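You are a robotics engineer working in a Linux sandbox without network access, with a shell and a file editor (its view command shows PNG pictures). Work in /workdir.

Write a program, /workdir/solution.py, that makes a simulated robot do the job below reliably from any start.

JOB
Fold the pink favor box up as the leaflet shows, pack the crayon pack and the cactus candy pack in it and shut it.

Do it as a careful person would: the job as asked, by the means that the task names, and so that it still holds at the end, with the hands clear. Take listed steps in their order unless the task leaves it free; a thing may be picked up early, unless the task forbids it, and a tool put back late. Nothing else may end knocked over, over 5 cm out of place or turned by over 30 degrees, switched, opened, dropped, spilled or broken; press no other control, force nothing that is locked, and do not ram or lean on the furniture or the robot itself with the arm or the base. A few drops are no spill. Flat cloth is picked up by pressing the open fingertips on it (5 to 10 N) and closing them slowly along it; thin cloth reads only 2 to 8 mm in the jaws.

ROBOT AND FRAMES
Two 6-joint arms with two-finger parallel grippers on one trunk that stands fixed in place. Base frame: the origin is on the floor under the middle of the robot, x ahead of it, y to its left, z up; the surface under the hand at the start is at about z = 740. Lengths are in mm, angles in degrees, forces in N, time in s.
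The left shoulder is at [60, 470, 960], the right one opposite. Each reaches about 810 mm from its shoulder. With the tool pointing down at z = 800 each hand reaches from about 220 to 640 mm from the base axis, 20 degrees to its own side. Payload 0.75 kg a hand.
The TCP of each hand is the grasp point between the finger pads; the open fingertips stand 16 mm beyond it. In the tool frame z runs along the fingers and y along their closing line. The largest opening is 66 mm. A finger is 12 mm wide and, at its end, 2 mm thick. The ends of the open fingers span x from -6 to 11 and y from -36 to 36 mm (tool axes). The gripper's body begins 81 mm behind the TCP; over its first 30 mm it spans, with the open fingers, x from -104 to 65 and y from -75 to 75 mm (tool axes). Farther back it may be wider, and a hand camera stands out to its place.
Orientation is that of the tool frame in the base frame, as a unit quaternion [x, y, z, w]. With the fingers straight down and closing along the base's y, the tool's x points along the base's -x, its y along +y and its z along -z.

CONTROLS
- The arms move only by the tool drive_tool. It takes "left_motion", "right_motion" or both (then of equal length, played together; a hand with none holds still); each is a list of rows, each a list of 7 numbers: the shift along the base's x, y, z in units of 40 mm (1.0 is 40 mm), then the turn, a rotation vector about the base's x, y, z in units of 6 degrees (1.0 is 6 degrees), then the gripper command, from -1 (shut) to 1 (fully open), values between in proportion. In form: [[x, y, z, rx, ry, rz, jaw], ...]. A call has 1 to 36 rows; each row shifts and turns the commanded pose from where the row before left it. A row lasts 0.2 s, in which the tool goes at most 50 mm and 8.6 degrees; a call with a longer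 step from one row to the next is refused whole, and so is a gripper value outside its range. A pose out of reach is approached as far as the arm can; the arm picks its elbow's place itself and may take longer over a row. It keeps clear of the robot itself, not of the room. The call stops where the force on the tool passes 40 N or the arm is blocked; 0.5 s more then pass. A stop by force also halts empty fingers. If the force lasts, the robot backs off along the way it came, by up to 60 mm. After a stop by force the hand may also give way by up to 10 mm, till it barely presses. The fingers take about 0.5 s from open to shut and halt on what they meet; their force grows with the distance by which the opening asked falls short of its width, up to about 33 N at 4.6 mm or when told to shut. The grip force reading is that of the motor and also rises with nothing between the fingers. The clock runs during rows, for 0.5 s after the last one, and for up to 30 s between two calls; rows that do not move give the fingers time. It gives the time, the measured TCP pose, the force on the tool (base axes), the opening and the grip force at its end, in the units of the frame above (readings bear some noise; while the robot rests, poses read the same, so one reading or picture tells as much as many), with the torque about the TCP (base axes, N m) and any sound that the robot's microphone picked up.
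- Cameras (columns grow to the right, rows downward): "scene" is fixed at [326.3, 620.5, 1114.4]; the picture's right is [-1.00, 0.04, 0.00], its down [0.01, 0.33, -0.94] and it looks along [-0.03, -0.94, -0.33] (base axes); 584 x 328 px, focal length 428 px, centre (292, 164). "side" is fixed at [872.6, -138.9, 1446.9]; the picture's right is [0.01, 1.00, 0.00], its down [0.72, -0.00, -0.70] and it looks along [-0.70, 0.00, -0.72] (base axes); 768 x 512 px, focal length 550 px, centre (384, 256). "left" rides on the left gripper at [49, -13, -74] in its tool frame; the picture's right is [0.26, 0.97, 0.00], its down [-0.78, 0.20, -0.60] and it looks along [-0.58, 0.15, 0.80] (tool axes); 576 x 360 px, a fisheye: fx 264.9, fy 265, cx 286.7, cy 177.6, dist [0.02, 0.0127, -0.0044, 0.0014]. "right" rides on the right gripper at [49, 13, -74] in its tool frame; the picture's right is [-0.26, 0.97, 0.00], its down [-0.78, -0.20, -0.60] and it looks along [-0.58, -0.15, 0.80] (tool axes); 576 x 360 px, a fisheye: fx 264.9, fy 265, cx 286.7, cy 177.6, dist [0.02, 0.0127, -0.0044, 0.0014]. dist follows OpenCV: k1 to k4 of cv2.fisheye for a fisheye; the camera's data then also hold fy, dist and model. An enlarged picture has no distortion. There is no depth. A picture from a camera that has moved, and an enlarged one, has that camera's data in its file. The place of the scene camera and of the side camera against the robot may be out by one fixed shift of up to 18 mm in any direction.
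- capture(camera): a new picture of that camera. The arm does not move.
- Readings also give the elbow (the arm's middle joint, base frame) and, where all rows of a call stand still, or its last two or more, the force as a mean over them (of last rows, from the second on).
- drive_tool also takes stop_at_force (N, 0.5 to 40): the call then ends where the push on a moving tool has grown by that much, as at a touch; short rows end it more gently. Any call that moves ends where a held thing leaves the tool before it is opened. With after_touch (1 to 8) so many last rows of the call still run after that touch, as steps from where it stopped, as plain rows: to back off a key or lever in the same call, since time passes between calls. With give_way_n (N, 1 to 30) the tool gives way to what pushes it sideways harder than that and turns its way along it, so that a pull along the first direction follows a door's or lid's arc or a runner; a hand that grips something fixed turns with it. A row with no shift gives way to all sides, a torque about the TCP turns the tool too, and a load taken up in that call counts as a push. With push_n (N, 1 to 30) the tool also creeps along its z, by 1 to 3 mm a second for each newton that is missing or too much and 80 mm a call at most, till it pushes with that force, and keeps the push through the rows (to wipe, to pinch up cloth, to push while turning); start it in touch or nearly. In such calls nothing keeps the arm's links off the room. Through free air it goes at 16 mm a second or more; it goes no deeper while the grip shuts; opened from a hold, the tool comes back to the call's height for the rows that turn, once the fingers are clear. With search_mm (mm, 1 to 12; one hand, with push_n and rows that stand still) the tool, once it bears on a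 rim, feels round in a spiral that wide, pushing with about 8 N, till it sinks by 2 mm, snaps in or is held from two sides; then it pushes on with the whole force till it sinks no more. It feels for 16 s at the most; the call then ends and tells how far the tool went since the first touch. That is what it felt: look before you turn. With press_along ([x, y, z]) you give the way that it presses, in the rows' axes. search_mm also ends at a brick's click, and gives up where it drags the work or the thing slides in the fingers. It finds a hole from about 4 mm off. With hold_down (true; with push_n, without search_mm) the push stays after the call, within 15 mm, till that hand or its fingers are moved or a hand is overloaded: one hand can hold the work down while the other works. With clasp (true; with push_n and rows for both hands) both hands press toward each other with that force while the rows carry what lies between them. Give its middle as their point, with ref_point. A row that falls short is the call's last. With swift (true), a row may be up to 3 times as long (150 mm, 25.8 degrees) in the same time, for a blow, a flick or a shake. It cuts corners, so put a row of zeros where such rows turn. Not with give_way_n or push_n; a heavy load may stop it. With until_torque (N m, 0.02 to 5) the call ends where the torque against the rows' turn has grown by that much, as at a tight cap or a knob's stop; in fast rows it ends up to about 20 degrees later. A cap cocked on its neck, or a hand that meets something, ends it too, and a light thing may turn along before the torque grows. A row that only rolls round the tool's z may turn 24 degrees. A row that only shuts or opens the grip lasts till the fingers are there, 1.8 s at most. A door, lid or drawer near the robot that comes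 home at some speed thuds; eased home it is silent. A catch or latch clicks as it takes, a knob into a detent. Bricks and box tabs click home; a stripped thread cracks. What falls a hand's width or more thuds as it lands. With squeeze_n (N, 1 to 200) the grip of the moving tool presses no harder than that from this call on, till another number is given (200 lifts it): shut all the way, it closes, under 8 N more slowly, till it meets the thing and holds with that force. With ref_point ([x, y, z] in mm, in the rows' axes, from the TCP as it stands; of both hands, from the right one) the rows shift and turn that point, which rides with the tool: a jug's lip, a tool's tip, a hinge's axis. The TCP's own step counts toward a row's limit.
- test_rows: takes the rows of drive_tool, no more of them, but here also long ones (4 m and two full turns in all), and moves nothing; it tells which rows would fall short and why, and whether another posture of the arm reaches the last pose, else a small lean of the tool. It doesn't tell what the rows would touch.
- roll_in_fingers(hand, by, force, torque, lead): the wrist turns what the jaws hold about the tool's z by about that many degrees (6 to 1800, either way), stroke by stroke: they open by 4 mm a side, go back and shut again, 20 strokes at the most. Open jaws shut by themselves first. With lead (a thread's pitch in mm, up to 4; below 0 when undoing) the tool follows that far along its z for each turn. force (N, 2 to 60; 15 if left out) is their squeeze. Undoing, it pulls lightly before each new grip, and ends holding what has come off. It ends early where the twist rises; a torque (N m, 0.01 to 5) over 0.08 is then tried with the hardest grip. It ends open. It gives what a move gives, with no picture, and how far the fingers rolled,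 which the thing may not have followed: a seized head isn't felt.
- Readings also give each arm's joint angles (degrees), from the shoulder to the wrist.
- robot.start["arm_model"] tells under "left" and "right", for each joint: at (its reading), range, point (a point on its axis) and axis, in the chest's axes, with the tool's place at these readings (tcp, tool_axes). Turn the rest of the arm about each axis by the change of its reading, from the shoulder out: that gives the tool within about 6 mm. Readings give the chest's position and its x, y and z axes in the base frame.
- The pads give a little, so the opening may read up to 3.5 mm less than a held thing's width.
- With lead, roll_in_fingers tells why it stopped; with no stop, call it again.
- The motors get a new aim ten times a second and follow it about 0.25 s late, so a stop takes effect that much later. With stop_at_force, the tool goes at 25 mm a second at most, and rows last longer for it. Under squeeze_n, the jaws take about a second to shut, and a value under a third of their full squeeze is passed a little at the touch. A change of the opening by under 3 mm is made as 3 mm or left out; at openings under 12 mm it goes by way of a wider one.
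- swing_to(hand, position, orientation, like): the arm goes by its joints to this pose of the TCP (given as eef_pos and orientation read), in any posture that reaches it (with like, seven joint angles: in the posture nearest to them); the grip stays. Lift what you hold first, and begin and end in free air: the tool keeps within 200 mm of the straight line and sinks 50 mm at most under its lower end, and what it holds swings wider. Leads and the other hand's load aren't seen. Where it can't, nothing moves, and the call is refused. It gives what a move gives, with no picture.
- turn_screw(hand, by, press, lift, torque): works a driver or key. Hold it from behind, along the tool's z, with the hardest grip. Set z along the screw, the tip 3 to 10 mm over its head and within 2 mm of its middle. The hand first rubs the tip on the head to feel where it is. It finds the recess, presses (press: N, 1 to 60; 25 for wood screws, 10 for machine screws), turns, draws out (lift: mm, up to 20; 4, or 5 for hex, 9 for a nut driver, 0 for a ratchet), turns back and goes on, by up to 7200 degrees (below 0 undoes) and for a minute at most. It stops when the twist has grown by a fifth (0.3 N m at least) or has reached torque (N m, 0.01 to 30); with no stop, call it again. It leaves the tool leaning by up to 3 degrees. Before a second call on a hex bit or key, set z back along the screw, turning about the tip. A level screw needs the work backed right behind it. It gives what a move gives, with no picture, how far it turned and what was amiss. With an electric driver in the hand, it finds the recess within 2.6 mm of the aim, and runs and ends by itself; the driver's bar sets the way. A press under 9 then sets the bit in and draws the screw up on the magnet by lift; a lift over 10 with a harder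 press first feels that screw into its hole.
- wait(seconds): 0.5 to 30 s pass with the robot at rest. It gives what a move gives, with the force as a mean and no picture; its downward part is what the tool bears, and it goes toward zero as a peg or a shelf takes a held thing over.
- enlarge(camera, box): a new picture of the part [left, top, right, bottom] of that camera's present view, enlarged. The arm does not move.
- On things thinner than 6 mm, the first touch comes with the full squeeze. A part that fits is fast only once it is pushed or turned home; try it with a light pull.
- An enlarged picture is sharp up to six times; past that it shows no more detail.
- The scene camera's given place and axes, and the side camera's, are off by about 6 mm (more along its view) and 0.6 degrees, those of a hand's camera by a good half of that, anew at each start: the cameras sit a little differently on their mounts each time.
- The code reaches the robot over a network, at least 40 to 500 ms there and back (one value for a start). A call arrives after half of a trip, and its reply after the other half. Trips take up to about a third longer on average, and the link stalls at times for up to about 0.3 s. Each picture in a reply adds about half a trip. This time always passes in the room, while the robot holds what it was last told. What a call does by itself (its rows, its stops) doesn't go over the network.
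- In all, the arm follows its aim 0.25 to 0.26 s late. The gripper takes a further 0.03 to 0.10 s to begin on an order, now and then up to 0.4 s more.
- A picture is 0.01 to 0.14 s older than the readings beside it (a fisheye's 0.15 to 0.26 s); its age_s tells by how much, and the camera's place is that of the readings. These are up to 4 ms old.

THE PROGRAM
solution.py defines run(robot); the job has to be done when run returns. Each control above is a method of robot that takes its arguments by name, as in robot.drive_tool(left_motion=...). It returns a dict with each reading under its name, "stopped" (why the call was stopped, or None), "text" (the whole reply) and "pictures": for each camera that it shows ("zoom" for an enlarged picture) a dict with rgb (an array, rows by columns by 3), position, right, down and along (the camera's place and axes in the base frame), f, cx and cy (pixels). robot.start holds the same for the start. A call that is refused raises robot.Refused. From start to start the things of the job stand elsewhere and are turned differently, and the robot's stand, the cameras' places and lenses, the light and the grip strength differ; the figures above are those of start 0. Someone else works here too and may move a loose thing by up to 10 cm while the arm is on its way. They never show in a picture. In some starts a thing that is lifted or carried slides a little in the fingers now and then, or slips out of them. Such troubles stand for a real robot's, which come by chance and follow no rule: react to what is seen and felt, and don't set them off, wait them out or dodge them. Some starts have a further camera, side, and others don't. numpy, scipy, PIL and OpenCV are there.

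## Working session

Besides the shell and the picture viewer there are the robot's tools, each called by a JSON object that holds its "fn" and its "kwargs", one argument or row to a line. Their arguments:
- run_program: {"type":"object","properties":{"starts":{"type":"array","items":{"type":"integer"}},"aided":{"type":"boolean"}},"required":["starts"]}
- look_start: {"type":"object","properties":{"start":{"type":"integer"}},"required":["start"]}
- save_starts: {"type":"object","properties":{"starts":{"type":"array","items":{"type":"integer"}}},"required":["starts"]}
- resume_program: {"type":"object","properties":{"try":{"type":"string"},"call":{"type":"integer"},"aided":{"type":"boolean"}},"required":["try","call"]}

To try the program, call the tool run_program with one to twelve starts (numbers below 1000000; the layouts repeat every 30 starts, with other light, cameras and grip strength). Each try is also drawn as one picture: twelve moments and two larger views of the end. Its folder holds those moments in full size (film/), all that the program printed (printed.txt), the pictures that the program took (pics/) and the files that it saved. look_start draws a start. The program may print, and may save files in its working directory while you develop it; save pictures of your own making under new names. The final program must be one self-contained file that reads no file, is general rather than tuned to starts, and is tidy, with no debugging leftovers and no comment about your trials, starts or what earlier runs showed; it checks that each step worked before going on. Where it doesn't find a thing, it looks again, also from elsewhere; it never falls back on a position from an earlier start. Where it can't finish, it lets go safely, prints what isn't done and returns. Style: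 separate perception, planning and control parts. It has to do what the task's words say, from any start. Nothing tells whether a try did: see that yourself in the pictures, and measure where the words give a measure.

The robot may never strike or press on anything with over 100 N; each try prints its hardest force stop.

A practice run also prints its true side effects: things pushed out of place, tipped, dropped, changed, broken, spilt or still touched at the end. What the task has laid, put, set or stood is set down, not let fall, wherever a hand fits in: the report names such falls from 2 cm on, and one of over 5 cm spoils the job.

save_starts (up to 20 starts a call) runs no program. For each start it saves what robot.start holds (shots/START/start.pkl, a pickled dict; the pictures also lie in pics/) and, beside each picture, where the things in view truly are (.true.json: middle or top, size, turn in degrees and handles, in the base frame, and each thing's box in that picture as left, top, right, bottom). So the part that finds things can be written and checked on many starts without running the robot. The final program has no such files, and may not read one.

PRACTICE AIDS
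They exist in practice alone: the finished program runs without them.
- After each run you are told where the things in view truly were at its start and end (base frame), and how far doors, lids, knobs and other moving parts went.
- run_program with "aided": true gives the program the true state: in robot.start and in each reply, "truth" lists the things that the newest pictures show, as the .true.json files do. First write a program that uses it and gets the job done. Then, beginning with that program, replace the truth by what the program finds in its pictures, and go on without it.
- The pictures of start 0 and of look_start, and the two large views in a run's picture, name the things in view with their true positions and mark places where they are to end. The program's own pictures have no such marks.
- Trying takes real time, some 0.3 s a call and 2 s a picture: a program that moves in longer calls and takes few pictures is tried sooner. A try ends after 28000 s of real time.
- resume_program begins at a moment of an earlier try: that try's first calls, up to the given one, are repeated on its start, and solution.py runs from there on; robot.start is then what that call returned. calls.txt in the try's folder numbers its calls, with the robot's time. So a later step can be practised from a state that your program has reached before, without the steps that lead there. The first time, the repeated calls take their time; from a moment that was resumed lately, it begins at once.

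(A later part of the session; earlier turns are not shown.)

```bash
cd /workdir; cat src/a_geometry.py src/c_control.py
```

```text
"""Fold the pink favor box, pack the crayons and the candy in it and shut it.

Parts: geometry (arms and box), perception (pictures to poses), control (poses to
rows) and planning (the steps of the job). Units: mm, degrees, N, s.
"""
import re

import cv2
import numpy as np
from scipy.ndimage import map_coordinates
from scipy.spatial import cKDTree
from scipy.spatial.transform import Rotation

# =============================================================================
# Geometry
# =============================================================================

SIDE = {"left": 1, "right": -1}
OTHER = {"left": "right", "right": "left"}
TABLE = 740.0
UP = np.array([0.0, 0.0, 1.0])

UPPER_ARM = np.array([60.0, 0.0, 300.0])
FOREARM = 300.0
TIP = 16.0  # from the TCP to the fingertips
HAND = 199.7 + TIP  # from the wrist to the fingertips
JOINT_LOW = np.array([-175, -104, 18, -175, -105, -175])
JOINT_HIGH = np.array([175, 70, 178, 175, 126, 175])
OPEN = 66.0


def cos(angle):
    return np.cos(np.radians(angle))


def sin(angle):
    return np.sin(np.radians(angle))


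def unit(vectors):
    return vectors / (np.linalg.norm(vectors, axis=-1, keepdims=True) + 1e-12)


def rot_y(angle):
    c, s = cos(angle), sin(angle)
    return np.array([[c, 0, s], [0, 1, 0], [-s, 0, c]])


def rot_z(angle):
    c, s = cos(angle), sin(angle)
    return np.array([[c, -s, 0], [s, c, 0], [0, 0, 1]])


def rotation(vector):
    return Rotation.from_rotvec(vector, degrees=True).as_matrix()


def rotation_vector(matrix):
    return Rotation.from_matrix(matrix).as_rotvec(degrees=True)


def attitude(hand, out=0, back=0, turn=0, pitch=0):
    """Axes of a hand that points down, with its body leaning out to its side and away from the robot.

    At turn 0 the jaws close across and the camera is on the robot's side, at turn 90 it is outside.
    """
    s = SIDE[hand]
    return rot_y(pitch) @ rotation([-s * out, back, 0]) @ rot_z(-s * turn) @ np.diag([-1.0, 1.0, -1.0])


def shoulder(hand):
    return np.array([60.0, 470.0 * SIDE[hand], 960.0])


def arm_chain(hand, joints):
    """Fingertip position, tool axes, joint axes and joint places at these joint angles."""
    s = -SIDE[hand]
    base = rot_z(s * joints[0])
    upper = base @ rot_y(joints[1])
    fore = upper @ rot_y(joints[2])
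    roll = fore @ rot_z(s * joints[3])
    pitch = roll @ rot_y(joints[4])
    tool = pitch @ rot_z(s * joints[5])
    root = shoulder(hand)
    elbow = root + upper @ UPPER_ARM
    wrist = elbow + fore[:, 2] * FOREARM
    axes = np.array([s * UP, base[:, 1], base[:, 1], s * fore[:, 2], roll[:, 1], s * tool[:, 2]])
    return wrist + tool[:, 2] * HAND, tool, axes, np.array([root, root, elbow, wrist, wrist, wrist])


def arm_joints(hand, tip, tool, like=None):
    """Joint angles for a fingertip pose: nearest to `like`, or else with the wrist bent down."""
    s = -SIDE[hand]
    wrist = tip - tool[:, 2] * HAND - shoulder(hand)
    reach, upper = np.linalg.norm(wrist), np.linalg.norm(UPPER_ARM)
    kink = np.degrees(np.arctan2(UPPER_ARM[0], UPPER_ARM[2]))
    at_shoulder, at_elbow = np.degrees(np.arccos(np.clip([
        (upper ** 2 + reach ** 2 - FOREARM ** 2) / (2 * upper * reach),
        (reach ** 2 - upper ** 2 - FOREARM ** 2) / (2 * upper * FOREARM)], -1, 1)))
    heading = np.degrees(np.arctan2(wrist[1], wrist[0]))
    lift = np.degrees(np.arctan2(np.hypot(*wrist[:2]), wrist[2])) - at_shoulder - kink
    bend = at_elbow + kink
    m = (rot_z(heading) @ rot_y(lift + bend)).T @ tool
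    options = [np.r_[s * heading, lift, bend, np.degrees([
        s * np.arctan2(f * m[1, 2], f * m[0, 2]),
        f * np.arccos(np.clip(m[2, 2], -1, 1)),
        s * np.arctan2(f * m[2, 1], -f * m[2, 0])])] for f in (1, -1)]
    return options[0] if like is None else min(options, key=lambda q: np.abs(q - like).sum())


def gravity_torque(hand, joints):
    """Rough torque (N m) that the arm's weight puts on each joint."""
    _, tool, axes, places = arm_chain(hand, joints)
    torque = np.zeros(6)
    for mass, centre, n in ((0.8, (places[1] + 2 * places[2]) / 3, 2),
                            (0.7, (places[2] + places[3]) / 2, 3),
                            (0.8, places[3] + 85 * tool[:, 2], 5)):
        lever = (centre - places[:n]) / 1000
        torque[:n] += 9.81 * mass * (axes[:n, 1] * lever[:, 0] - axes[:n, 0] * lever[:, 1])
    return torque


# Outermost points of a gripper, in tool axes from the fingertips, and the upper front edge of the robot's base.
HULL = np.array([(x, s * y, z) for s in (1, -1) for x, y, z in (
    (8, 35, 0), (-24, 58, -58), (24, 58, -58), (-35, 75, -100), (29, 75, -100),
    (64, 24, -95), (-104, 26, -106), (-117, 26, -130), (-37, 38, -245))])
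BASE_X, BASE_Z = 150.0, 833.0


def room(hand, tip, tool, stand):
    """Least margin (about mm) of a pose to the arm's limits, the robot's base and the leaflet's stand."""
    joints, hull = arm_joints(hand, tip, tool), tip + HULL @ tool.T
    margins = [594 - np.linalg.norm(tip - HAND * tool[:, 2] - shoulder(hand)),
               3 * np.minimum(joints - JOINT_LOW, JOINT_HIGH - joints).min() - 24,
               3 * joints[4] - 45,
               np.linalg.norm(np.maximum(hull[:, ::2] - (BASE_X, BASE_Z), 0), axis=1).min() - 40]
    for x, y, z in hull:
        margins.append(stand[np.abs(stand[:, 1] - y) < 25, 0].min(initial=np.inf) + 0.3 * (z - TABLE) - x - 12)
    return min(margins)


# The box frame has its origin under the floor's middle, u toward the lid and v to the left.
HALF_CARD = 1.4
FLOOR_U, FLOOR_V, WALL = 56.5, 88.3, 55.0


def cut_blank():
    """Panel name -> parent, hinge place and heading in the parent, outline (along, across)."""
    def mirrored(half):
        return half + [(a, -b) for a, b in half[::-1]]

    ear = [(0, 2.5), (48.2, 2.5), (52, 6.5), (52, 36.1), (27, 50.3), (0, 51.9)]
    wing = [(0, 1.4), (8.1, 3), (15.2, 6.6), (23.6, 13.7), (30.8, 21.9), (38.2, 33.2),
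            (46, 46.7), (46, 85.1), (0, 102)]
    inner = [(0, 53.3), (52.4, 50.7), (52.4, 41), (55.4, 38.5), (55.4, 20.8), (52.4, 17.8)]
    front = [(0, 85), (54.2, 85), (54.2, 10.5), (49, 9.1), (45.2, 5.3), (43.8, 0.1)]
    tuck = [(0, 72.2), (26, 72.2), (33.2, 71), (40.8, 65.8), (45.4, 58.7), (46.9, 51)]
    panels = {
        "floor": (None, (0, 0), 0, mirrored([(-FLOOR_U, FLOOR_V), (FLOOR_U, FLOOR_V)])),
        "front": ("floor", (-FLOOR_U, 0), 180, mirrored(front)),
        "back": ("floor", (FLOOR_U, 0), 0, mirrored([(0, 85), (55.1, 85)])),
        "lid": ("back", (55.1, 0), 0, mirrored([(0, 77.3), (109.4, 77.3)])),
        "tuck": ("lid", (109.4, 0), 0, mirrored(tuck))}
    for side, s in SIDE.items():
        panels.update({
            f"{side} front ear": ("front", (0, -85 * s), -90 * s, [(a, s * b) for a, b in ear]),
            f"{side} back ear": ("back", (0, 85 * s), 90 * s, [(a, -s * b) for a, b in ear]),
            f"{side} outer": ("floor", (0, FLOOR_V * s), 90 * s, mirrored([(0, 57.6), (WALL, 57.6)])),
            f"{side} top": (f"{side} outer", (WALL, 0), 0, mirrored([(0, 53.6), (6.8, 53.3)])),
            f"{side} inner": (f"{side} top", (6.8, 0), 0, mirrored(inner)),
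            f"{side} wing": ("lid", (0, 76.6 * s), 90 * s, [(a, -s * b) for a, b in wing])})
    return panels


PANELS = cut_blank()
HINGES = list(PANELS)[1:]


def panel_frames(angles, origin=np.zeros(3), axes=np.eye(3)):
    """Origin and axes (along, across, inward normal) of each panel at these fold angles."""
    frames = {"floor": (origin + HALF_CARD * axes[:, 2], axes)}
    for name in HINGES:
        parent, place, heading, _ = PANELS[name]
        point, turn = frames[parent]
        frames[name] = (point + turn[:, :2] @ place, turn @ rot_z(heading) @ rot_y(-angles.get(name, 0)))
    return frames


def outer_face(name, along, across, angles, gap=0.0):
    """Point (box frame) that lies `gap` off the outer face of a panel."""
    point, axes = panel_frames(angles)[name]
    return point + axes @ [along, across, -HALF_CARD - gap]


# Pack name -> the hand on its side, length, width, height.
PACKS = {"crayon pack": ("left", 92.0, 46.0, 18.0), "candy pack": ("right", 80.0, 50.0, 20.0)}


# =============================================================================
# Control
# =============================================================================

class Setback(Exception):
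    """A step did not go as planned."""


class Key:
    """A waypoint for the middle of a hand's fingertips. What is left out stays as it is.

    `force` is a push to be kept up, `rows` a fixed duration; with `swing` the
    wrist turns by its joints and not by the shortest way.
    """

    def __init__(self, hand, position=None, axes=None, opening=None, speed=150, force=None, rows=None, swing=False):
        self.hand, self.position, self.axes, self.opening, self.force = hand, position, axes, opening, force
        self.speed, self.rows, self.swing = speed, rows, swing


class Arm:
    """Turns true fingertip poses into rows, making up for the joints' errors, friction and softness."""

    STIFFNESS = np.array([120, 330, 300, 30, 55, 20.0])  # N m per radian
    WORTH_TRIMMING = np.array([0.07, 0.07, 0.1, 0.4, 0.25, 0.6])

    def __init__(self, hand, reply, tracker):
        self.hand, self.tracker = hand, tracker
        self.opening = OPEN
        self.heading = np.zeros(6)
        # How far the command leads the reading: friction and sag of each joint, and an offset of the pose.
        self.lag = np.r_[0.15, 0.9, 0.5, 0.15, 0.2, 0.15, 0, -0.07, 0, 0, 0, 0, np.zeros(6)]
        self.lag_covariance = np.diag(np.r_[0.1, 0.25, 0.2, 0.1, 0.1, 0.1, 0, 0.04, 0.06, 0.3, 0.3, 0, [0] * 6] ** 2)
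        self.read(reply)
        self.restart()

    def read(self, reply):
        tool = Rotation.from_quat(reply[self.hand + "_orientation"]).as_matrix()
        self.joints = arm_joints(self.hand, reply[self.hand + "_eef_pos"] + TIP * tool[:, 2], tool,
                                 np.delete(reply[self.hand + "_joint angles"], 2))
        self.width = reply[self.hand + "_grip_width"]

    def restart(self):
        """Take the measured pose as the commanded one, as the robot does after a stop."""
        self.sent = self._tcp(self.joints)
        self.stay()
        self.lag[12:], self.lag_covariance[12:], self.lag_covariance[:, 12:] = 0, 0, 0
        self.lag_covariance[12:, 12:] = np.diag([12, 12, 25, 0.4, 0.4, 0.4])

    def stay(self):
        """Drop the rows that were not sent and aim at where the hand is."""
        self.command, self.target = self.sent, self.joints
        self.force, self.residue = np.zeros(3), np.zeros(6)

    def confirm(self, rows):
        for row in np.array(rows):
            self.sent = self._advance(self.sent, row)

    @staticmethod
    def _advance(pose, row):
        return pose[0] + 40 * row[:3], rotation(6 * row[3:6]) @ pose[1]

    def _tcp(self, joints):
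        tip, tool = arm_chain(self.hand, joints)[:2]
        return tip - TIP * tool[:, 2], tool

    def _error(self, joints):
        return self.tracker.joint_error(self.hand, joints, self.heading)

    def aim(self):
        return arm_chain(self.hand, self.target + self._error(self.target))[:2]

    def pose(self):
        return arm_chain(self.hand, self.joints + self._error(self.joints))[:2]

    def miss(self):
        return self.pose()[0] - self.aim()[0]

    def _swing(self, start, tool, end, end_tool):
        """Tool axes along a straight way on which the wrist's joints turn evenly."""
        first, last = arm_joints(self.hand, start, tool), arm_joints(self.hand, end, end_tool)
        count = int(np.abs(last - first).max() / 15) + 1
        for share in np.arange(1, count + 1) / count:
            joints = first + (last - first) * share
            for _ in range(4):
                tip, _, axes, places = arm_chain(self.hand, joints)
                slope = np.cross(axes[:3], tip - places[:3])
                miss = start + (end - start) * share - tip
                joints[:3] += np.degrees(np.linalg.solve(slope @ slope.T + 400 * np.eye(3), slope @ miss))
            yield share, arm_chain(self.hand, joints)[1]

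    def path(self, keys):
        """One pose for each row of a smooth way through the keys."""
        position, tool = self.aim()
        times, values, tools = [0.0], [np.r_[position, self.opening, self.force]], [tool]
        for key in keys:
            start, end = values[-1], values[-1].copy()
            for part, value in ((slice(0, 3), key.position), (3, key.opening), (slice(4, 7), key.force)):
                if value is not None:
                    end[part] = value
            end_tool = tools[-1] if key.axes is None else key.axes
            for share, tool in list(self._swing(start[:3], tools[-1], end[:3], end_tool)) if key.swing else [(1, end_tool)]:
                step = start + (end - start) * share - values[-1]
                times.append(times[-1] + (key.rows or max(
                    0.02, np.linalg.norm(step[:3]) / (0.2 * key.speed), abs(step[3]) / 20,
                    np.linalg.norm(step[4:]) / 14, np.linalg.norm(rotation_vector(tool @ tools[-1].T)) / 7)))
                values.append(values[-1] + step)
                tools.append(tool)
        pace = np.ones(int(np.ceil(times[-1] + 2.6)))
        pace[0], pace[-3:] = 0.5, (0.55, 0.27, 0.08)
        poses = []
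        for time in np.cumsum(pace) / pace.sum() * times[-1]:
            i = min(np.searchsorted(times, time), len(times) - 1) - 1
            share = (time - times[i]) / (times[i + 1] - times[i])
            poses.append((values[i] + (values[i + 1] - values[i]) * share,
                          rotation(rotation_vector(tools[i + 1] @ tools[i].T) * share) @ tools[i]))
        return poses

    def row(self, values, tool):
        """The row that leads to the next pose of a path."""
        joints = arm_joints(self.hand, values[:3], tool, self.target)
        nearly = joints - self._error(self.target)
        step = joints - self._error(nearly) - self.target
        self.heading = np.clip(self.heading + step / 0.15, -1, 1)
        self.residue *= np.exp(-np.abs(step).max() / 12)
        self.target, self.opening, self.force = joints - self._error(nearly), values[3], values[4:]
        tip, _, axes, places = arm_chain(self.hand, joints)
        flex = np.degrees(np.cross(axes, tip - places) @ self.force / 1000 / self.STIFFNESS)
        lead = self.lag[:6] * self.heading + self.lag[6:12] * gravity_torque(self.hand, joints) + self.residue
        position, tool = self._tcp(np.clip(self.target + lead + flex, JOINT_LOW + 2, JOINT_HIGH - 2))
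        shift = np.round((position + self.lag[12:15] - self.command[0]) / 40, 2)
        turn = np.round(rotation_vector(rotation(self.lag[15:]) @ tool @ self.command[1].T) / 6, 2)
        row = np.r_[shift, turn, np.clip(2 * self.opening / OPEN - 1, -1, 1)]
        self.command = self._advance(self.command, row)
        return row

    def learn(self):
        """Update the lag from where the arm has come to rest in free air."""
        position, tool = self._tcp(self.joints)
        axes, places = arm_chain(self.hand, self.joints)[2:]
        slope = np.r_[np.radians(np.cross(axes, position - places)).T, axes.T]
        lead = np.r_[self.command[0] - position, rotation_vector(self.command[1] @ tool.T)]
        design = np.c_[slope * self.heading, slope * gravity_torque(self.hand, self.joints), np.eye(6)]
        noise = slope @ np.diag(np.square([0.15, 0.4, 0.3, 0.6, 0.6, 0.6])) @ slope.T + 0.05 * np.eye(6)
        cross = self.lag_covariance @ design.T
        gain = cross @ np.linalg.inv(design @ cross + noise)
        self.lag += gain @ (lead - design @ self.lag)
        self.lag_covariance -= gain @ cross.T
        self.residue = np.linalg.solve(slope.T @ slope + 0.01 * np.eye(6), slope.T @ (lead - design @ self.lag))

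    def trim(self):
        """Turn round the joints that have gone too far."""
        miss = self.target - self.joints
        back = (np.abs(miss) > self.WORTH_TRIMMING) & (np.sign(miss) != self.heading)
        self.heading[back], self.residue[back] = np.sign(miss[back]), 0


class Driver:
    """Moves both arms and takes pictures."""

    def __init__(self, robot, tracker):
        self.robot = robot
        self.arms = {hand: Arm(hand, robot.start, tracker) for hand in SIDE}
        self.scene = Picture("scene", robot.start["pictures"]["scene"])
        self.heard = ""

    def _rows(self, paths):
        """Rows along the paths, and for each row the number of its pose."""
        rows, numbers = {hand: [] for hand in paths}, []
        for i in range(max(map(len, paths.values()))):
            step = {hand: self.arms[hand].row(*path[min(i, len(path) - 1)]) for hand, path in paths.items()}
            parts = 1 + int(max(max(np.linalg.norm(r[:3]) / 1.2, np.linalg.norm(r[3:6]) / 1.39) for r in step.values()))
            numbers += [i] * parts
            for hand, row in step.items():
                for part in np.diff(np.round(np.linspace(np.zeros(6), row[:6], parts + 1), 2), axis=0):
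                    rows[hand].append(np.round(np.r_[part, row[6]], 2).tolist())
        return rows, numbers

    def _send(self, rows, options):
        """Play one call's rows; returns why they were cut short, if they were."""
        try:
            reply = self.robot.drive_tool(**{hand + "_motion": rows[hand] for hand in rows}, **options)
        except self.robot.Refused as refusal:
            return f"refused: {refusal}"
        self.heard += str(reply.get("heard") or "")
        reason = reply["stopped"]
        for hand, arm in self.arms.items():
            arm.read(reply)
            arm.confirm(rows.get(hand, []))
            if reply["stopped"] or any(hand in name and "out of reach" in name for name in reply):
                arm.restart()
                reason = reason or "a pose was out of reach"
        return reason

    def _play(self, paths, options, slips=3):
        """Follow the paths, and go on where a stop only says that card has slid between the jaws."""
        rows, numbers = self._rows(paths)
        holds = {hand: arm.path([Key(hand)]) for hand, arm in self.arms.items() if hand not in paths}
        for first in range(0, len(numbers), 36):
            reason = self._send({hand: rows[hand][first:first + 36] for hand in rows}, options)
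            slid = re.search(r"row (\d+).*held thing", reason or "")
            if slid and slips:
                done = numbers[min(first + int(slid.group(1)), len(numbers)) - 1]
                rest = {hand: path[done:] + 2 * path[-1:] for hand, path in paths.items()}
                return self._play({**holds, **rest}, options, slips - 1)
            if reason:
                for hand in paths:
                    self.arms[hand].stay()
                raise Setback(reason)

    def move(self, *keys, free=False, exact=False, **options):
        """Move the hands through their keys. With `free` they end in free air; `exact` then trims the miss."""
        hands = [hand for hand in SIDE if any(key.hand == hand for key in keys)]
        self._play({hand: self.arms[hand].path([key for key in keys if key.hand == hand]) for hand in hands}, options)
        for hand in hands if free or exact else []:
            self.arms[hand].learn()
        off = [hand for hand in hands if exact and np.linalg.norm(self.arms[hand].miss()) > 2]
        if off:
            for hand in off:
                self.arms[hand].trim()
            self.move(*map(Key, off))

    def press(self, hands, force, height=2 * HALF_CARD):
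        """Lower the fingertips onto a level surface and keep pressing on it."""
        arms, keys = [self.arms[hand] for hand in hands], []
        for arm in arms:
            position, tool = arm.aim()
            position[2] = TABLE + height + abs(tool[2, 1]) * arm.opening / 2 + 5 * abs(tool[2, 0])
            keys += [Key(arm.hand, position, speed=50), Key(arm.hand, rows=1), Key(arm.hand, force=-force * UP)]
        self.move(*keys)
        keys = [Key(arm.hand, arm.aim()[0] + arm.miss() * UP, speed=50) for arm in arms if abs(arm.miss()[2]) > 3]
        if keys:
            self.move(*keys)

    def picture(self, hand, data=None):
        arm = self.arms[hand]
        return Picture(hand, data or self.robot.capture(camera=hand)["pictures"][hand],
                       (arm.joints.copy(), arm.heading.copy()))

    def scene_picture(self, point, radius):
        """The scene camera's view of what lies within `radius` of a point."""
        ray = (point - self.scene.position) @ self.scene.axes
        middle, half = self.scene.pixels(ray[None])[0], radius * self.scene.focal * (1, 0.7) / ray[2]
        size = np.array(self.scene.table.shape[::-1])
        box = np.r_[np.clip(middle - half, 0, size - 40), np.clip(middle + half, 40, size)]
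        return Picture("scene", self.robot.enlarge(camera="scene", box=box.astype(int).tolist())["pictures"]["zoom"])
```

```bash
cd /workdir; cat src/b_perception.py; cat tools/dev.py tools/build.py tools/sm.sh tools/lg.sh tools/ld.py tools/ed.py
```

```text
# =============================================================================
# Perception
# =============================================================================

def grow(mask, size):
    return cv2.dilate(mask.astype(np.uint8), np.ones((size, size), np.uint8)) > 0


def shrink(mask, size):
    return cv2.erode(mask.astype(np.uint8), np.ones((size, size), np.uint8)) > 0


class Picture:
    """One picture, its colour classes and the box's outline against the table."""

    def __init__(self, camera, data, posture=None):
        self.camera, self.data, self.posture = camera, data, posture
        self.position = np.array(data["position"], float)
        u, _, v = np.linalg.svd(np.array([data["right"], data["down"], data["along"]]).T)
        self.axes = u @ v
        self.focal = np.array([data["f"], data.get("fy", data["f"])], float)
        self.centre = np.array([data["cx"], data["cy"]]) - 0.5
        self.rgb = cv2.GaussianBlur(np.asarray(data["rgb"], np.float32), (0, 0), 0.8) + 4
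        red, green, blue = self.rgb.transpose(2, 0, 1)
        warm, cool = np.log(red / green), np.log(blue / green)
        self.table = shrink((warm < -0.22) & (cool > -0.2) & (green - red > 16), 2)
        self.card = shrink(((warm > 0.1) & (cool > -0.08) & (red - green > 18) & (red > 75))
                           | ((red > 250) & (warm > 0.04) & (cool > 0)), 2)
        self.paper = shrink((np.abs(warm) < 0.1) & (np.abs(cool) < 0.15) & (green > 110), 3)
        self.packs = {"crayon pack": (warm > -0.05) & (warm < 0.4) & (cool < -0.4) & (green - blue > 45),
                      "candy pack": (warm < -0.3) & (cool < -0.22) & (green - blue > 16)}
        self.edge_rays, self.edge_normals = self._outline(red - green)
        self.spacing = max(red.shape) // 70
        grid = np.zeros(red.shape, bool)
        grid[::self.spacing, ::self.spacing] = True
        rows, columns = np.nonzero(grid & (self.table | self.card))
        self.grid_rays, self.grid_card = self.rays(np.c_[columns, rows]), self.card[rows, columns]

    def _lens(self, angle):
        return 1 + sum(k * angle ** (2 * i + 2) for i, k in enumerate(self.data["dist"]))

    def rays(self, pixels):
        """Unit rays in the camera's axes."""
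        plane = (pixels - self.centre) / self.focal
        if self.data.get("model") != "fisheye":
            return unit(np.c_[plane, np.ones(len(plane))])
        angle = radius = np.linalg.norm(plane, axis=1)
        for _ in range(5):
            angle = radius / self._lens(angle)
        return np.c_[unit(plane) * np.sin(angle)[:, None], np.cos(angle)]

    def pixels(self, rays):
        if self.data.get("model") != "fisheye":
            return self.centre + self.focal * rays[:, :2] / rays[:, 2:]
        angle = np.arccos(unit(rays)[:, 2:])
        return self.centre + self.focal * unit(rays[:, :2]) * angle * self._lens(angle)

    def _outline(self, redness):
        """Rays of the border between card and table, with normals that point to the table."""
        slope = np.dstack([cv2.Sobel(redness, -1, 1, 0), cv2.Sobel(redness, -1, 0, 1)]) / 8
        steep = np.linalg.norm(slope, axis=2)
        rows, columns = np.nonzero(grow(self.card, 9) & grow(self.table, 9) & (steep > 4))
        points, out = np.c_[columns, rows], -unit(slope[rows, columns])

        def beside(image, step):
            return map_coordinates(image.astype(np.float32), (points + step * out).T[::-1], order=1)

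        before, here, after = beside(steep, -1), steep[rows, columns], beside(steep, 1)
        keep = (here >= before) & (here > after) & (beside(self.table, 3.5) > 0.5) & (beside(self.card, -4) > 0.5)
        points = (points + out * ((before - after) / (2 * (before + after - 2 * here) - 1e-9))[:, None])[keep]
        rays = self.rays(points)
        return rays, unit(self.rays(points + out[keep]) - rays)

    def fingertip_shift(self, corners):
        """Pixels by which a dark fingertip lies off its expected corners (four at the tip, four behind)."""
        pixels = self.pixels(corners)
        hull = cv2.convexHull(pixels.astype(np.float32), returnPoints=False)[:, 0]
        shifts = np.mgrid[-28:28.1:0.5, -28:28.1:0.5].reshape(2, -1).T
        bright, score = self.rgb.max(axis=2), []
        for i, j in zip(hull, np.roll(hull, -1)):
            if min(i, j) < 4:
                edge = pixels[j] - pixels[i]
                out = unit(np.array([edge[1], -edge[0]]))
                out *= np.sign(out @ (pixels[i] - pixels.mean(axis=0)))
                for point in np.linspace(pixels[i], pixels[j], int(np.linalg.norm(edge) / 4) + 2)[1:-1]:
                    inside, outside = (map_coordinates(bright, (point + shifts + step * out).T[::-1], order=1)
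                                       for step in (-1.5, 1.5))
                    score.append(np.sqrt(np.maximum(outside - inside, 0)))
        score = np.mean(score, axis=0)
        return shifts[score.argmax()] if score.max() > 5 else None


class Blank:
    """The panels as stencils for ray tests and as points along their edges."""

    MARGIN, CELLS = 120, 480

    def __init__(self):
        self.stencils, self.points, self.outward, self.hinges = {}, {}, {}, {}
        for name, (parent, _, _, outline) in PANELS.items():
            corners = np.array(outline, float)
            self.stencils[name] = cv2.fillPoly(np.zeros((self.CELLS, self.CELLS), np.uint8),
                                               [np.int32((corners + self.MARGIN) * 2)], 1) > 0
            winding = np.sign(cv2.contourArea(corners.astype(np.float32), True))
            points, outward = [], []
            for a, b in zip(corners, np.roll(corners, -1, axis=0)):
                n = int(np.linalg.norm(b - a) / 3) + 1
                points += [a + (b - a) * (i + 0.5) / n for i in range(n)]
                outward += [winding * unit(np.array([b[1] - a[1], a[0] - b[0]]))] * n
            self.points[name], self.outward[name] = np.array(points), np.array(outward)
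            self.hinges[name] = self.hinges.get(parent, False) | (np.array(HINGES) == name)

    def hits(self, frames, eye, rays):
        """Which rays meet a panel."""
        hit = np.zeros(len(rays), bool)
        for name, (origin, axes) in frames.items():
            start, along = (eye - origin) @ axes, rays @ axes
            depth = -start[2] / (along[:, 2] + 1e-9)
            place = start[:2] + along[:, :2] * depth[:, None]
            cell = np.clip((place + self.MARGIN) * 2, 0, self.CELLS - 1).astype(int)
            hit |= (depth > 0) & self.stencils[name][cell[:, 1], cell[:, 0]]
        return hit

    def silhouette(self, frames, eye):
        """Points of the outline as seen from `eye`, their outward normals and the hinges that move them."""
        points, normals, hinges = [], [], []
        for name, (origin, axes) in frames.items():
            point, out = origin + self.points[name] @ axes[:, :2].T, self.outward[name] @ axes[:, :2].T
            normal = unit(np.cross(point - eye, np.cross(axes[:, 2], out)))
            for way in (normal, -normal):
                keep = (way * out).sum(axis=1) > -0.05
                points.append((point + HALF_CARD * np.sign(way @ axes[:, 2:]) * axes[:, 2])[keep])
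                normals.append(way[keep])
                hinges.append(np.tile(self.hinges[name], (keep.sum(), 1)))
        points, normals, hinges = map(np.concatenate, (points, normals, hinges))
        free = ~(self.hits(frames, eye, points + normals - eye) | self.hits(frames, eye, points + 4 * normals - eye))
        return points[free], normals[free], hinges[free]


class Tracker:
    """A Kalman filter over the box's pose and folds and the errors of the arms and cameras."""

    POSE, FOLDS, SCENE = slice(0, 6), slice(6, 22), slice(82, 88)
    JOINTS = {"left": slice(22, 46), "right": slice(52, 76)}  # offset, sag, slack and drift of each joint
    MOUNT = {"left": slice(46, 52), "right": slice(76, 82)}
    DRIFT = np.array([0.1, 0.1, 0.1, 0.2, 0.2, 0.2])
    RESTING = np.array([0.3, 0.15, 0.15])  # spread of the floor's height and tilts on the table

    def __init__(self):
        self.blank = Blank()
        arm = [1, 1.5, 2, 3, 3, 3] + [0, 0.15, 0.4, 1, 1, 0] + [0.25] * 6 + [*self.DRIFT] + [3] * 3 + [0.4] * 3
        self.state = np.r_[330.0, np.zeros(87)]
        self.covariance = np.diag(np.r_[20, 20, self.RESTING, 5, [0.1] * 16, arm, arm, [7] * 3, [0.6] * 3] ** 2)
        self.seen_at = {}

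    # ---- what is known

    def box(self, state=None):
        """Origin and axes of the box, with its small height and tilt."""
        x, y, z, roll, pitch, yaw = (self.state if state is None else state)[self.POSE]
        return np.array([x, y, TABLE + z]), rotation([roll, pitch, 0]) @ rot_z(yaw)

    def place(self):
        """x, y and yaw of the box."""
        return self.state[[0, 1, 5]]

    def frames(self, state):
        return panel_frames(dict(zip(HINGES, state[self.FOLDS])), *self.box(state))

    def fold(self, name):
        return self.state[self.FOLDS][HINGES.index(name)]

    def folds(self):
        return dict(zip(HINGES, self.state[self.FOLDS]))

    def spread(self, name):
        return np.sqrt(np.diag(self.covariance)[self.FOLDS][HINGES.index(name)])

    @staticmethod
    def _joint_terms(hand, joints, heading):
        return np.hstack([np.eye(6), np.diag(gravity_torque(hand, joints)), np.diag(heading), np.eye(6)])

    def joint_error(self, hand, joints, heading):
        """True minus read joint angles; `heading` is the way each joint last moved."""
        return self._joint_terms(hand, joints, heading) @ self.state[self.JOINTS[hand]]

    def camera(self, picture, state=None):
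        """True place and axes of a picture's camera, and its twist per unit of each state."""
        state = self.state if state is None else state
        twists, degree = np.zeros((len(state), 6)), np.radians(1)
        if picture.posture is None:
            error = state[self.SCENE]
            eye, axes = picture.position + error[:3], rotation(error[3:]) @ picture.axes
            own, frame = self.SCENE, np.eye(3)
        else:
            hand, (joints, heading) = picture.camera, picture.posture
            terms, own = self._joint_terms(hand, joints, heading), self.MOUNT[hand]
            read_tip, read_tool = arm_chain(hand, joints)[:2]
            tip, frame, joint_axes, places = arm_chain(hand, joints + terms @ state[self.JOINTS[hand]])
            eye = tip + frame @ ((picture.position - read_tip) @ read_tool + state[own][:3])
            axes = frame @ rotation(state[own][3:]) @ read_tool.T @ picture.axes
            twists[self.JOINTS[hand]] = degree * terms.T @ np.c_[joint_axes, np.cross(places, joint_axes)]
        twists[own] = np.block([[np.zeros((3, 3)), frame.T], [degree * frame.T, degree * np.cross(eye, frame.T)]])
        return eye, axes, twists

    def on_plane(self, picture, pixels, height):
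        """Where the rays of these pixels meet the level `height` above the table."""
        eye, axes, _ = self.camera(picture)
        rays = picture.rays(pixels) @ axes.T
        return (eye + rays * ((TABLE + height - eye[2]) / np.minimum(rays[:, 2:], -0.02)))[:, :2]

    # ---- what is expected

    def _reset(self, index, value, spread):
        self.covariance[index], self.covariance[:, index] = 0, 0
        self.state[index], self.covariance[index, index] = value, np.square(spread)

    def expect(self, folds, spread=12.0):
        for name, angle in folds.items():
            self._reset(self.FOLDS.start + HINGES.index(name), angle, spread)

    def expect_place(self, x, y, yaw):
        self._reset([0, 1, 5], [x, y, yaw], [12, 12, 5])

    def _age(self, pictures, slide):
        self.covariance[[0, 1, 5], [0, 1, 5]] += np.square([slide, slide, slide / 3])
        if slide:
            self._reset([2, 3, 4], 0, self.RESTING * min(slide, 4))
            self.covariance[self.FOLDS, self.FOLDS] += np.diag(np.where(self.state[self.FOLDS] > 4, 1.0, 0.01))
        for picture in pictures:
            if picture.posture is not None:
                hand, joints = picture.camera, picture.posture[0]
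                kept = np.exp(-np.abs(joints - self.seen_at.get(hand, joints)).max() / 30 - 0.1)
                drift = np.arange(self.JOINTS[hand].stop - 6, self.JOINTS[hand].stop)
                self.state[drift] *= kept
                self.covariance[drift] *= kept
                self.covariance[:, drift] *= kept
                self.covariance[drift, drift] += (1 - kept ** 2) * self.DRIFT ** 2
                self.seen_at[hand] = joints

    # ---- what is seen

    def sight_fingers(self, picture):
        """Correct a hand camera's mount by where its open fingertips appear."""
        hand = picture.camera
        tip, tool = arm_chain(hand, picture.posture[0])[:2]
        found = 0
        for s in (1, -1):
            corners = np.array([(x, s * (OPEN / 2 + y), z) for z, xs, ys in
                                ((0, (-2, 8), (0, 2)), (-16, (-8.1, 12.4), (2.2, 8.4))) for x in xs for y in ys])
            corners = (tip + corners @ tool.T - picture.position) @ picture.axes
            shift = picture.fingertip_shift(corners)
            if shift is not None:
                point, axes = corners[:4].mean(axis=0, keepdims=True), tool.T @ picture.axes
                moves = np.r_[axes, np.radians(np.cross(axes, point))]
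                design = np.zeros((2, len(self.state)))
                design[:, self.MOUNT[hand]] = (picture.pixels(point - moves) - picture.pixels(point)).T
                cross = self.covariance @ design.T
                gain = cross @ np.linalg.inv(design @ cross + 0.8 ** 2 * np.eye(2))
                self.state += gain @ (shift - design @ self.state)
                self.covariance -= gain @ cross.T
                found += 1
        return found == 2

    def find_blank(self, pictures):
        """Search the whole table for the flat blank."""
        views, best = self._views(pictures), []
        for x in range(220, 480, 60):
            for y in range(-240, 241, 60):
                for yaw in range(-60, 61, 30):
                    trial = self.state.copy()
                    trial[[0, 1, 5]] = x, y, yaw
                    best.append((self._mismatch(views, trial), x, y, yaw))
        self._reset([0, 1, 5], min(best)[1:], [40, 40, 15])

    def _views(self, pictures):
        views = []
        for picture in pictures:
            eye, axes, _ = self.camera(picture)
            distance = np.clip(np.linalg.norm(eye - self.box()[0]), 150, 900)
            views.append((eye, picture.grid_rays @ axes.T, picture.grid_card,
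                          (picture.spacing * distance / picture.focal[0]) ** 2))
        return views

    def _mismatch(self, views, state):
        """Area in which card is seen where the model has none, or table where it has."""
        frames = self.frames(state)
        return sum(area * np.count_nonzero(self.blank.hits(frames, eye, rays) != card)
                   for eye, rays, card, area in views)

    def _search(self, pictures):
        """Coarse search by area over the box's place and its uncertain folds."""
        views, spread = self._views(pictures), np.sqrt(np.diag(self.covariance))
        steps = {0: 8, 1: 8, 5: 3}
        steps.update({i: 10 for i in range(self.FOLDS.start, self.FOLDS.stop) if spread[i] > 7})

        def cost(state):
            surprise = np.log1p(((state - self.state) / (spread + 3))[:self.FOLDS.stop] ** 2).sum()
            return self._mismatch(views, state) + 150 * surprise

        state, lowest = self.state.copy(), cost(self.state)
        for _ in range(6):
            before = lowest
            for index, step in steps.items():
                start = state[index]
                folding = index >= self.FOLDS.start
                for value in np.arange(0, 171, step) if folding else start + step * np.array([-8, -4, -2, -1, 1, 2, 4, 8]):
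                    trial = state.copy()
                    trial[index] = value
                    price = cost(trial)
                    if price < lowest:
                        state, lowest = trial, price
            if lowest > before - 300:
                break
        return state

    def _match(self, picture, state):
        """Distances (mm) of the seen outline from the model's, their derivatives, and each one's length."""
        eye, axes, twists = self.camera(picture, state)
        frames = self.frames(state)
        points, normals, hinges = self.blank.silhouette(frames, eye)
        rays = picture.edge_rays @ axes.T
        ranges = np.linalg.norm(points - eye, axis=1)
        weight = 25 / np.median(ranges)
        near = cKDTree(np.c_[unit(points - eye), weight * normals]).query(
            np.c_[rays, weight * picture.edge_normals @ axes.T])[1]
        points, normals, hinges, ranges = points[near], normals[near], hinges[near], ranges[near]
        origin, degree = self.box(state)[0], np.radians(1)
        twists = -twists
        twists[:3, 3:] = np.eye(3)
        twists[3:6] = degree * np.c_[np.eye(3), np.cross(origin, np.eye(3))]
        twists[self.FOLDS] = [-degree * np.r_[frames[n][1][:, 1], np.cross(frames[n][0], frames[n][1][:, 1])]
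                              for n in HINGES]
        design = np.c_[np.cross(points, normals), normals] @ twists.T
        design[:, self.FOLDS] *= hinges
        gaps = eye + rays * ranges[:, None] - points
        errors = (gaps * normals).sum(axis=1)
        apart = np.maximum(np.abs(errors), np.linalg.norm(gaps, axis=1) - 2)
        aligned = (normals * (picture.edge_normals @ axes.T)).sum(axis=1) > 0.7
        return errors, apart, design, ranges / picture.focal[0] * aligned

    def update(self, pictures, slide=5.0):
        """Fit the model to pictures taken after the box may have slid by about `slide`.

        Returns the length of outline that fits and its share of the outline seen near the box.
        """
        pictures = [p for p in pictures if len(p.edge_rays) > 20]
        self._age(pictures, slide)
        if not pictures:
            return 0.0, 0.0
        state = self._search(pictures) if slide else self.state.copy()
        self.covariance += np.diag((state - self.state) ** 2)
        prior = np.linalg.inv(self.covariance + 1e-9 * np.eye(len(state)))
        for widest in (20, 12, 8, 5, 3, 2, 1, 0, 0):
            information, pull, fitting, seen = prior.copy(), prior @ (self.state - state), 0.0, 1e-6
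            for picture in pictures:
                errors, apart, design, lengths = self._match(picture, state)
                noise = 0.5 + 0.3 * lengths
                scale = 2 * noise + np.minimum(widest, np.sqrt(((design @ self.covariance) * design).sum(axis=1)))
                weights = lengths / 20 / noise ** 2 / (1 + (apart / scale) ** 2) ** 2 / (1 + widest)
                information += design.T @ (design * weights[:, None])
                pull += design.T @ (errors * weights)
                fitting += lengths[apart < 3 * noise].sum()
                seen += lengths[apart < 70].sum()
            state = state + np.linalg.solve(information, pull)
        self.state, self.covariance = state, np.linalg.inv(information)
        return fitting, fitting / seen


def find_pack(tracker, picture, name):
    """Middle, heading and misfit (mm) of a pack that lies on the table, or None."""
    _, length, width, height = PACKS[name]
    mask = grow(shrink(shrink(grow(picture.packs[name], 5), 5), 3), 3)
    found = []
    for contour in cv2.findContours(mask.astype(np.uint8), cv2.RETR_EXTERNAL, cv2.CHAIN_APPROX_NONE)[0]:
        foot, top = (cv2.convexHull(tracker.on_plane(picture, contour[:, 0], z).astype(np.float32))
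                     for z in (0, height))
        if len(foot) < 4 or not 1000 < cv2.contourArea(foot) < 20000:
            continue
        area, common = cv2.intersectConvexConvex(foot, top)
        if area > 1000:
            middle, (a, b), angle = cv2.minAreaRect(common)
            misfit = abs(max(a, b) - length) + abs(min(a, b) - width)
            if 150 < middle[0] < 800 and abs(middle[1]) < 650 and misfit < 45:
                found.append((np.array(middle), angle + (90 if b > a else 0), misfit))
    return min(found, key=lambda pack: pack[2], default=None)


def find_stand(tracker, picture):
    """Points on the table along the edges of the leaflet's stand."""
    count, labels, stats, _ = cv2.connectedComponentsWithStats(grow(picture.paper, 5).astype(np.uint8))
    large = np.isin(labels, [i for i in range(1, count) if stats[i, cv2.CC_STAT_AREA] > 1500])
    rows, columns = np.nonzero(large & picture.paper & grow(picture.table, 11))
    points = tracker.on_plane(picture, np.c_[columns, rows], 0)
    eye = tracker.camera(picture)[0]
    keep = (points[:, 0] > 450) & (points[:, 0] < 900) & (np.abs(points[:, 1]) < 450)
    for shift in ((0, 0), (12, 0), (-12, 0), (0, 12), (0, -12)):
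        keep &= ~tracker.blank.hits(tracker.frames(tracker.state), eye,
                                    np.c_[points + shift, np.full(len(points), TABLE)] - eye)
    return points[keep]

# ---------------- dev hooks (never in the final program)
import pickle, base64, sys, time, zlib, copy, traceback
np.set_printoptions(precision=1, suppress=True, linewidth=200)
LOGF=open('log.txt','w')
def log(*a): print(*a,file=LOGF,flush=True)
def f0(v): return ','.join(str(int(round(x))) for x in v)
SHORT={n:{'front':'F','back':'B','lid':'L','tuck':'T'}.get(n) or ''.join(w[0] for w in n.split()) for n in HINGES}
def true_name(n):
    return 'pink favor box '+{'front':'front wall','back':'back wall','tuck':'tuck flap'}.get(n,n).replace('outer','outer wall').replace('inner','inner wall').replace(' top',' wall top').replace(' wing',' lid wing')
class Spy:
    def __init__(s,r): s.r=r; s.start=r.start; s.Refused=r.Refused; s.n=0; s.T={}; s.last=r.start; s.shown={}; s.t=0; s.note(r.start)
    def note(s,x):
        s.T.update({t['name']:t for t in x.get('truth') or []}); s.t=x.get('time_s',s.t)
    def __getattr__(s,name):
        def call(**kw):
            try: x=getattr(s.r,name)(**kw)
            except s.Refused as e: log('  !! REFUSED',str(e)[:200]); raise
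            s.n+=1; s.note(x)
            if 'left_eef_pos' in x:
                s.last=x
                ex={k:v for k,v in x.items() if v and not k.startswith(('left_','right_','chest','time','text','truth','stops so','stopped in','pictures')) and 'allow' not in k}
                if ex: log('  !!',str(ex)[:150])
            return x
        return call
    def box(s):
        b=s.T.get('pink favor box'); return None if b is None else np.array([*b['centre'][:2],(b['yaw']+270)%360-180])
    def folds(s): return {n:s.T[true_name(n)]['now'] for n in HINGES if true_name(n) in s.T}
    def changes(s):
        o=[];v={SHORT[n]:np.array([a]) for n,a in s.folds().items()}
        if s.box() is not None: v['box']=s.box(); v['tilt']=np.array([s.T['pink favor box']['tilt']])
        for n in ('crayon pack','cactus candy pack'):
            if n in s.T: v[n[:3]]=np.array([*s.T[n]['centre'],s.T[n]['yaw'],s.T[n]['tilt']])
        for k,a in v.items():
            if np.abs(a-s.shown.get(k,0)).max()>1.5: o.append(f'{k}={f0(a)}'); s.shown[k]=a
        return ' '.join(o)
def where():
    f=sys._getframe(2)
    while f.f_code.co_name in('move','press','approach','look','_move','<listcomp>'): f=f.f_back
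    return f'{f.f_code.co_name[:11]}+{f.f_lineno-f.f_code.co_firstlineno}'
def inbox(tk,p,h): x,y,a=tk.place(); return (p-[x,y,TABLE])@rot_z(a)*[1,SIDE[h],1]
_m0=Driver.move
def _move(s,*keys,**kw):
    inner=sys._getframe(1).f_code is _m0.__code__
    try: _m0(s,*keys,**kw)
    finally:
        if not inner:
            o=[]
            for h,a in s.arms.items():
                if any(k.hand==h for k in keys):
                    R=rot_z(a.tracker.place()[2])*[1,SIDE[h],1];F=np.array(s.robot.last[h+'_contact_force'])
                    o.append(f'{h[0]} {f0(inbox(a.tracker,a.pose()[0],h))} e{f0(a.miss()@R)}'+(f' F{f0(F@R)}' if np.linalg.norm(F)>22 else '')+(f' w{a.width}' if abs(a.width-a.opening)>(1.4 if a.opening<60 else 3) else ''))
            log(f'#{s.robot.n} {where()}',*o,'|',s.robot.changes())
Driver.move=_move
LOOKS=[];SPY=[None]
_u0=Tracker.update
def _update(s,pictures,*a,**k):
    spy=SPY[0];rec=dict(n=spy.n,where=where(),before=copy.deepcopy({x:y for x,y in s.__dict__.items() if x!='blank'}),args=(a,k),truth=(spy.box(),spy.folds()),T=dict(spy.T),
        pics=[(p.camera,{**{x:y for x,y in p.data.items() if x!='rgb'},'png':cv2.imencode('.png',np.asarray(p.data['rgb'],np.uint8))[1]},p.posture) for p in pictures])
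    tips=lambda:[inbox(s,arm_chain(p.camera,p.posture[0]+s.joint_error(p.camera,*p.posture))[0],p.camera) for p in pictures if p.posture is not None]
    t0=tips(); r=_u0(s,pictures,*a,**k); pickle.dump(rec,open(f'look{spy.n:03d}.pkl','wb'))
    o=[f'{SHORT[n]}={s.fold(n):.0f}~{s.spread(n):.0f}'+(f'({spy.folds()[n]:.0f})' if n in spy.folds() else '') for i,n in enumerate(HINGES)
       if abs(s.fold(n)-rec['before']['state'][6+i])>3 or rec['before']['covariance'][6+i,6+i]>100 or abs(s.fold(n)-spy.folds().get(n,s.fold(n)))>6]
    log(f'  LOOK{spy.n} {r[0]:.0f}/{r[1]:.2f}','d',*[f0(b-c) for b,c in zip(tips(),t0)],'box',f0(s.place()-(0 if spy.box() is None else spy.box())),*o,'|',spy.changes())
    return r
Tracker.update=_update
def snapshot(job):
    plain=lambda o,skip:{k:v for k,v in o.__dict__.items() if k not in skip}
    return dict(job=plain(job,('tracker','driver','hands','left','right','both')),tracker=plain(job.tracker,('blank',)),
        arms={h:plain(a,('tracker',)) for h,a in job.driver.arms.items()},driver=plain(job.driver,('robot','arms','scene')),n=job.driver.robot.n,
        last={k:v for k,v in job.driver.robot.last.items() if k.startswith(('left_','right_'))},scene={k:v for k,v in job.driver.scene.data.items() if k!='rgb'},size=job.driver.scene.table.shape)
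_i0,_s0,_r0=Job.__init__,Job.steps,run
def _init(job,robot):
    _i0(job,robot)
    if BLOB:
        d=BLOB; job.__dict__.update(d['job']); job.tracker.__dict__.update(d['tracker']); job.driver.__dict__.update(d['driver']); robot.n=d['n']
        for h,a in job.driver.arms.items(): a.__dict__.update(d['arms'][h])
class Halt(BaseException): pass
def _steps(job):
    def wrap(i,f):
        def g(*a):
            spy=job.driver.robot
            if SETBACKS[0]>MAXSET: raise Halt
            pickle.dump(dict(snapshot(job),step=i),open(f'ck{spy.n:03d}.pkl','wb')); log(f'== {i} {f.__name__} call {spy.n} t={spy.t:.0f} real={time.time()-T0:.0f}')
            if i>LAST: raise Halt
            try: f(*a)
            except Setback as e:
                log('  SETBACK',str(e)[:90]); print(i,f.__name__,str(e)[:60]); SETBACKS[0]+=1
                if SETBACKS[0]>MAXSET: pickle.dump(dict(snapshot(job),step=i),open(f'ck{spy.n:03d}.pkl','wb')); raise Halt
                raise
        return g
    return [(w,wrap(i,f),*a) for i,(w,f,*a) in enumerate(_s0(job))][BLOB['step'] if BLOB else 0:]
Job.__init__,Job.steps=_init,_steps
T0=time.time();SETBACKS=[0]
def run(robot):
    spy=SPY[0]=Spy(robot)
    if BLOB: spy.last=spy.start={**BLOB['last'],'pictures':{'scene':dict(BLOB['scene'],rgb=np.zeros((*BLOB['size'],3),np.uint8))}}
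    try: _r0(spy)
    except Halt: pass
    except Exception: log(traceback.format_exc()); print('CRASH')
    log(f'END t={spy.t:.0f} real={time.time()-T0:.0f}',spy.changes())
# build.py final | build.py dev [last_step] [max_setbacks] [checkpoint.pkl]
import sys,glob,base64,zlib
src=''.join(open(f).read() for f in sorted(glob.glob('/workdir/src/*.py')))
if sys.argv[1]=='dev':
    a=sys.argv[2:]+[None]*3
    src+=open('/workdir/tools/dev.py').read()+f'LAST={a[0] or 99}\nMAXSET={a[1] or 99}\n'
    src+='BLOB='+(f'pickle.loads(zlib.decompress(base64.b64decode({base64.b64encode(zlib.compress(open(a[2],"rb").read()))!r})))' if a[2] else 'None')+'\n'
compile(src,'s','exec');open('/workdir/solution.py','w').write(src)
cd /workdir; date +%T; n=${1:-$(ls runs | tail -1 | cut -c1-3)}; for d in runs/${n}_*; do echo "$(basename $d): $(awk '/^== /{s=$2" "$3; c=$5} /SETBACK/{printf "[%s@%s:%s] ", s, c, substr($0,10,48)} /^END/{print "end in " s, $2,$3}' $d/log.txt)"; done
# lg.sh run_start from_step [to_step]
cd /workdir; awk -v a=$2 -v b=${3:-$2} '/^== /{s=$2} (s>=a&&s<=b)' runs/*$1/log.txt | cut -c1-${4:-170} | sed 's/ | $//'
import os,glob,pickle,sys,time
os.environ['OMP_NUM_THREADS']='1'
exec(compile(''.join(open(f).read() for f in sorted(glob.glob('/workdir/src/*.py'))),'sol','exec'));exec(open('/workdir/tools/show.py').read())
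def look(f):
    r=pickle.load(open(f,'rb'));tk=Tracker();tk.__dict__.update(r['before'])
    return r,tk,[Picture(c,dict(d,rgb=cv2.imdecode(d['png'],1)),p) for c,d,p in r['pics']]
import glob,re
def rep(a,b,n=1):
    hits=[f for f in glob.glob('/workdir/src/*.py') if a in open(f).read()]
    assert len(hits)==1 and (n==0 or open(hits[0]).read().count(a)==n),('match problem',len(hits),a[:70])
    s=open(hits[0]).read();open(hits[0],'w').write(s.replace(a,b))
def meth(text,f='d_planning',after=None):
    """replace (or add after `after`) a method/function by name"""
    p=f'/workdir/src/{f}.py';s=open(p).read();text=text.strip('\n')+'\n';ind,name=re.search(r'^( *)def (\w+)',text,re.M).groups()
    m=re.search(rf'^{ind}def {after or name}\(.*\n(?:\n*{ind} .*\n)*',s,re.M);assert m,name
    open(p,'w').write(s[:m.end()]+'\n'*(1 if ind else 2)+text+s[m.end():] if after else s[:m.start()]+text+s[m.end():])
def drop(name,f='d_planning',ind='    '):
    p=f'/workdir/src/{f}.py';s=open(p).read();m=re.search(rf'^{ind}def {name}\(.*\n(?:\n*{ind} .*\n)*\n',s,re.M);open(p,'w').write(s[:m.start()]+s[m.end():])
```

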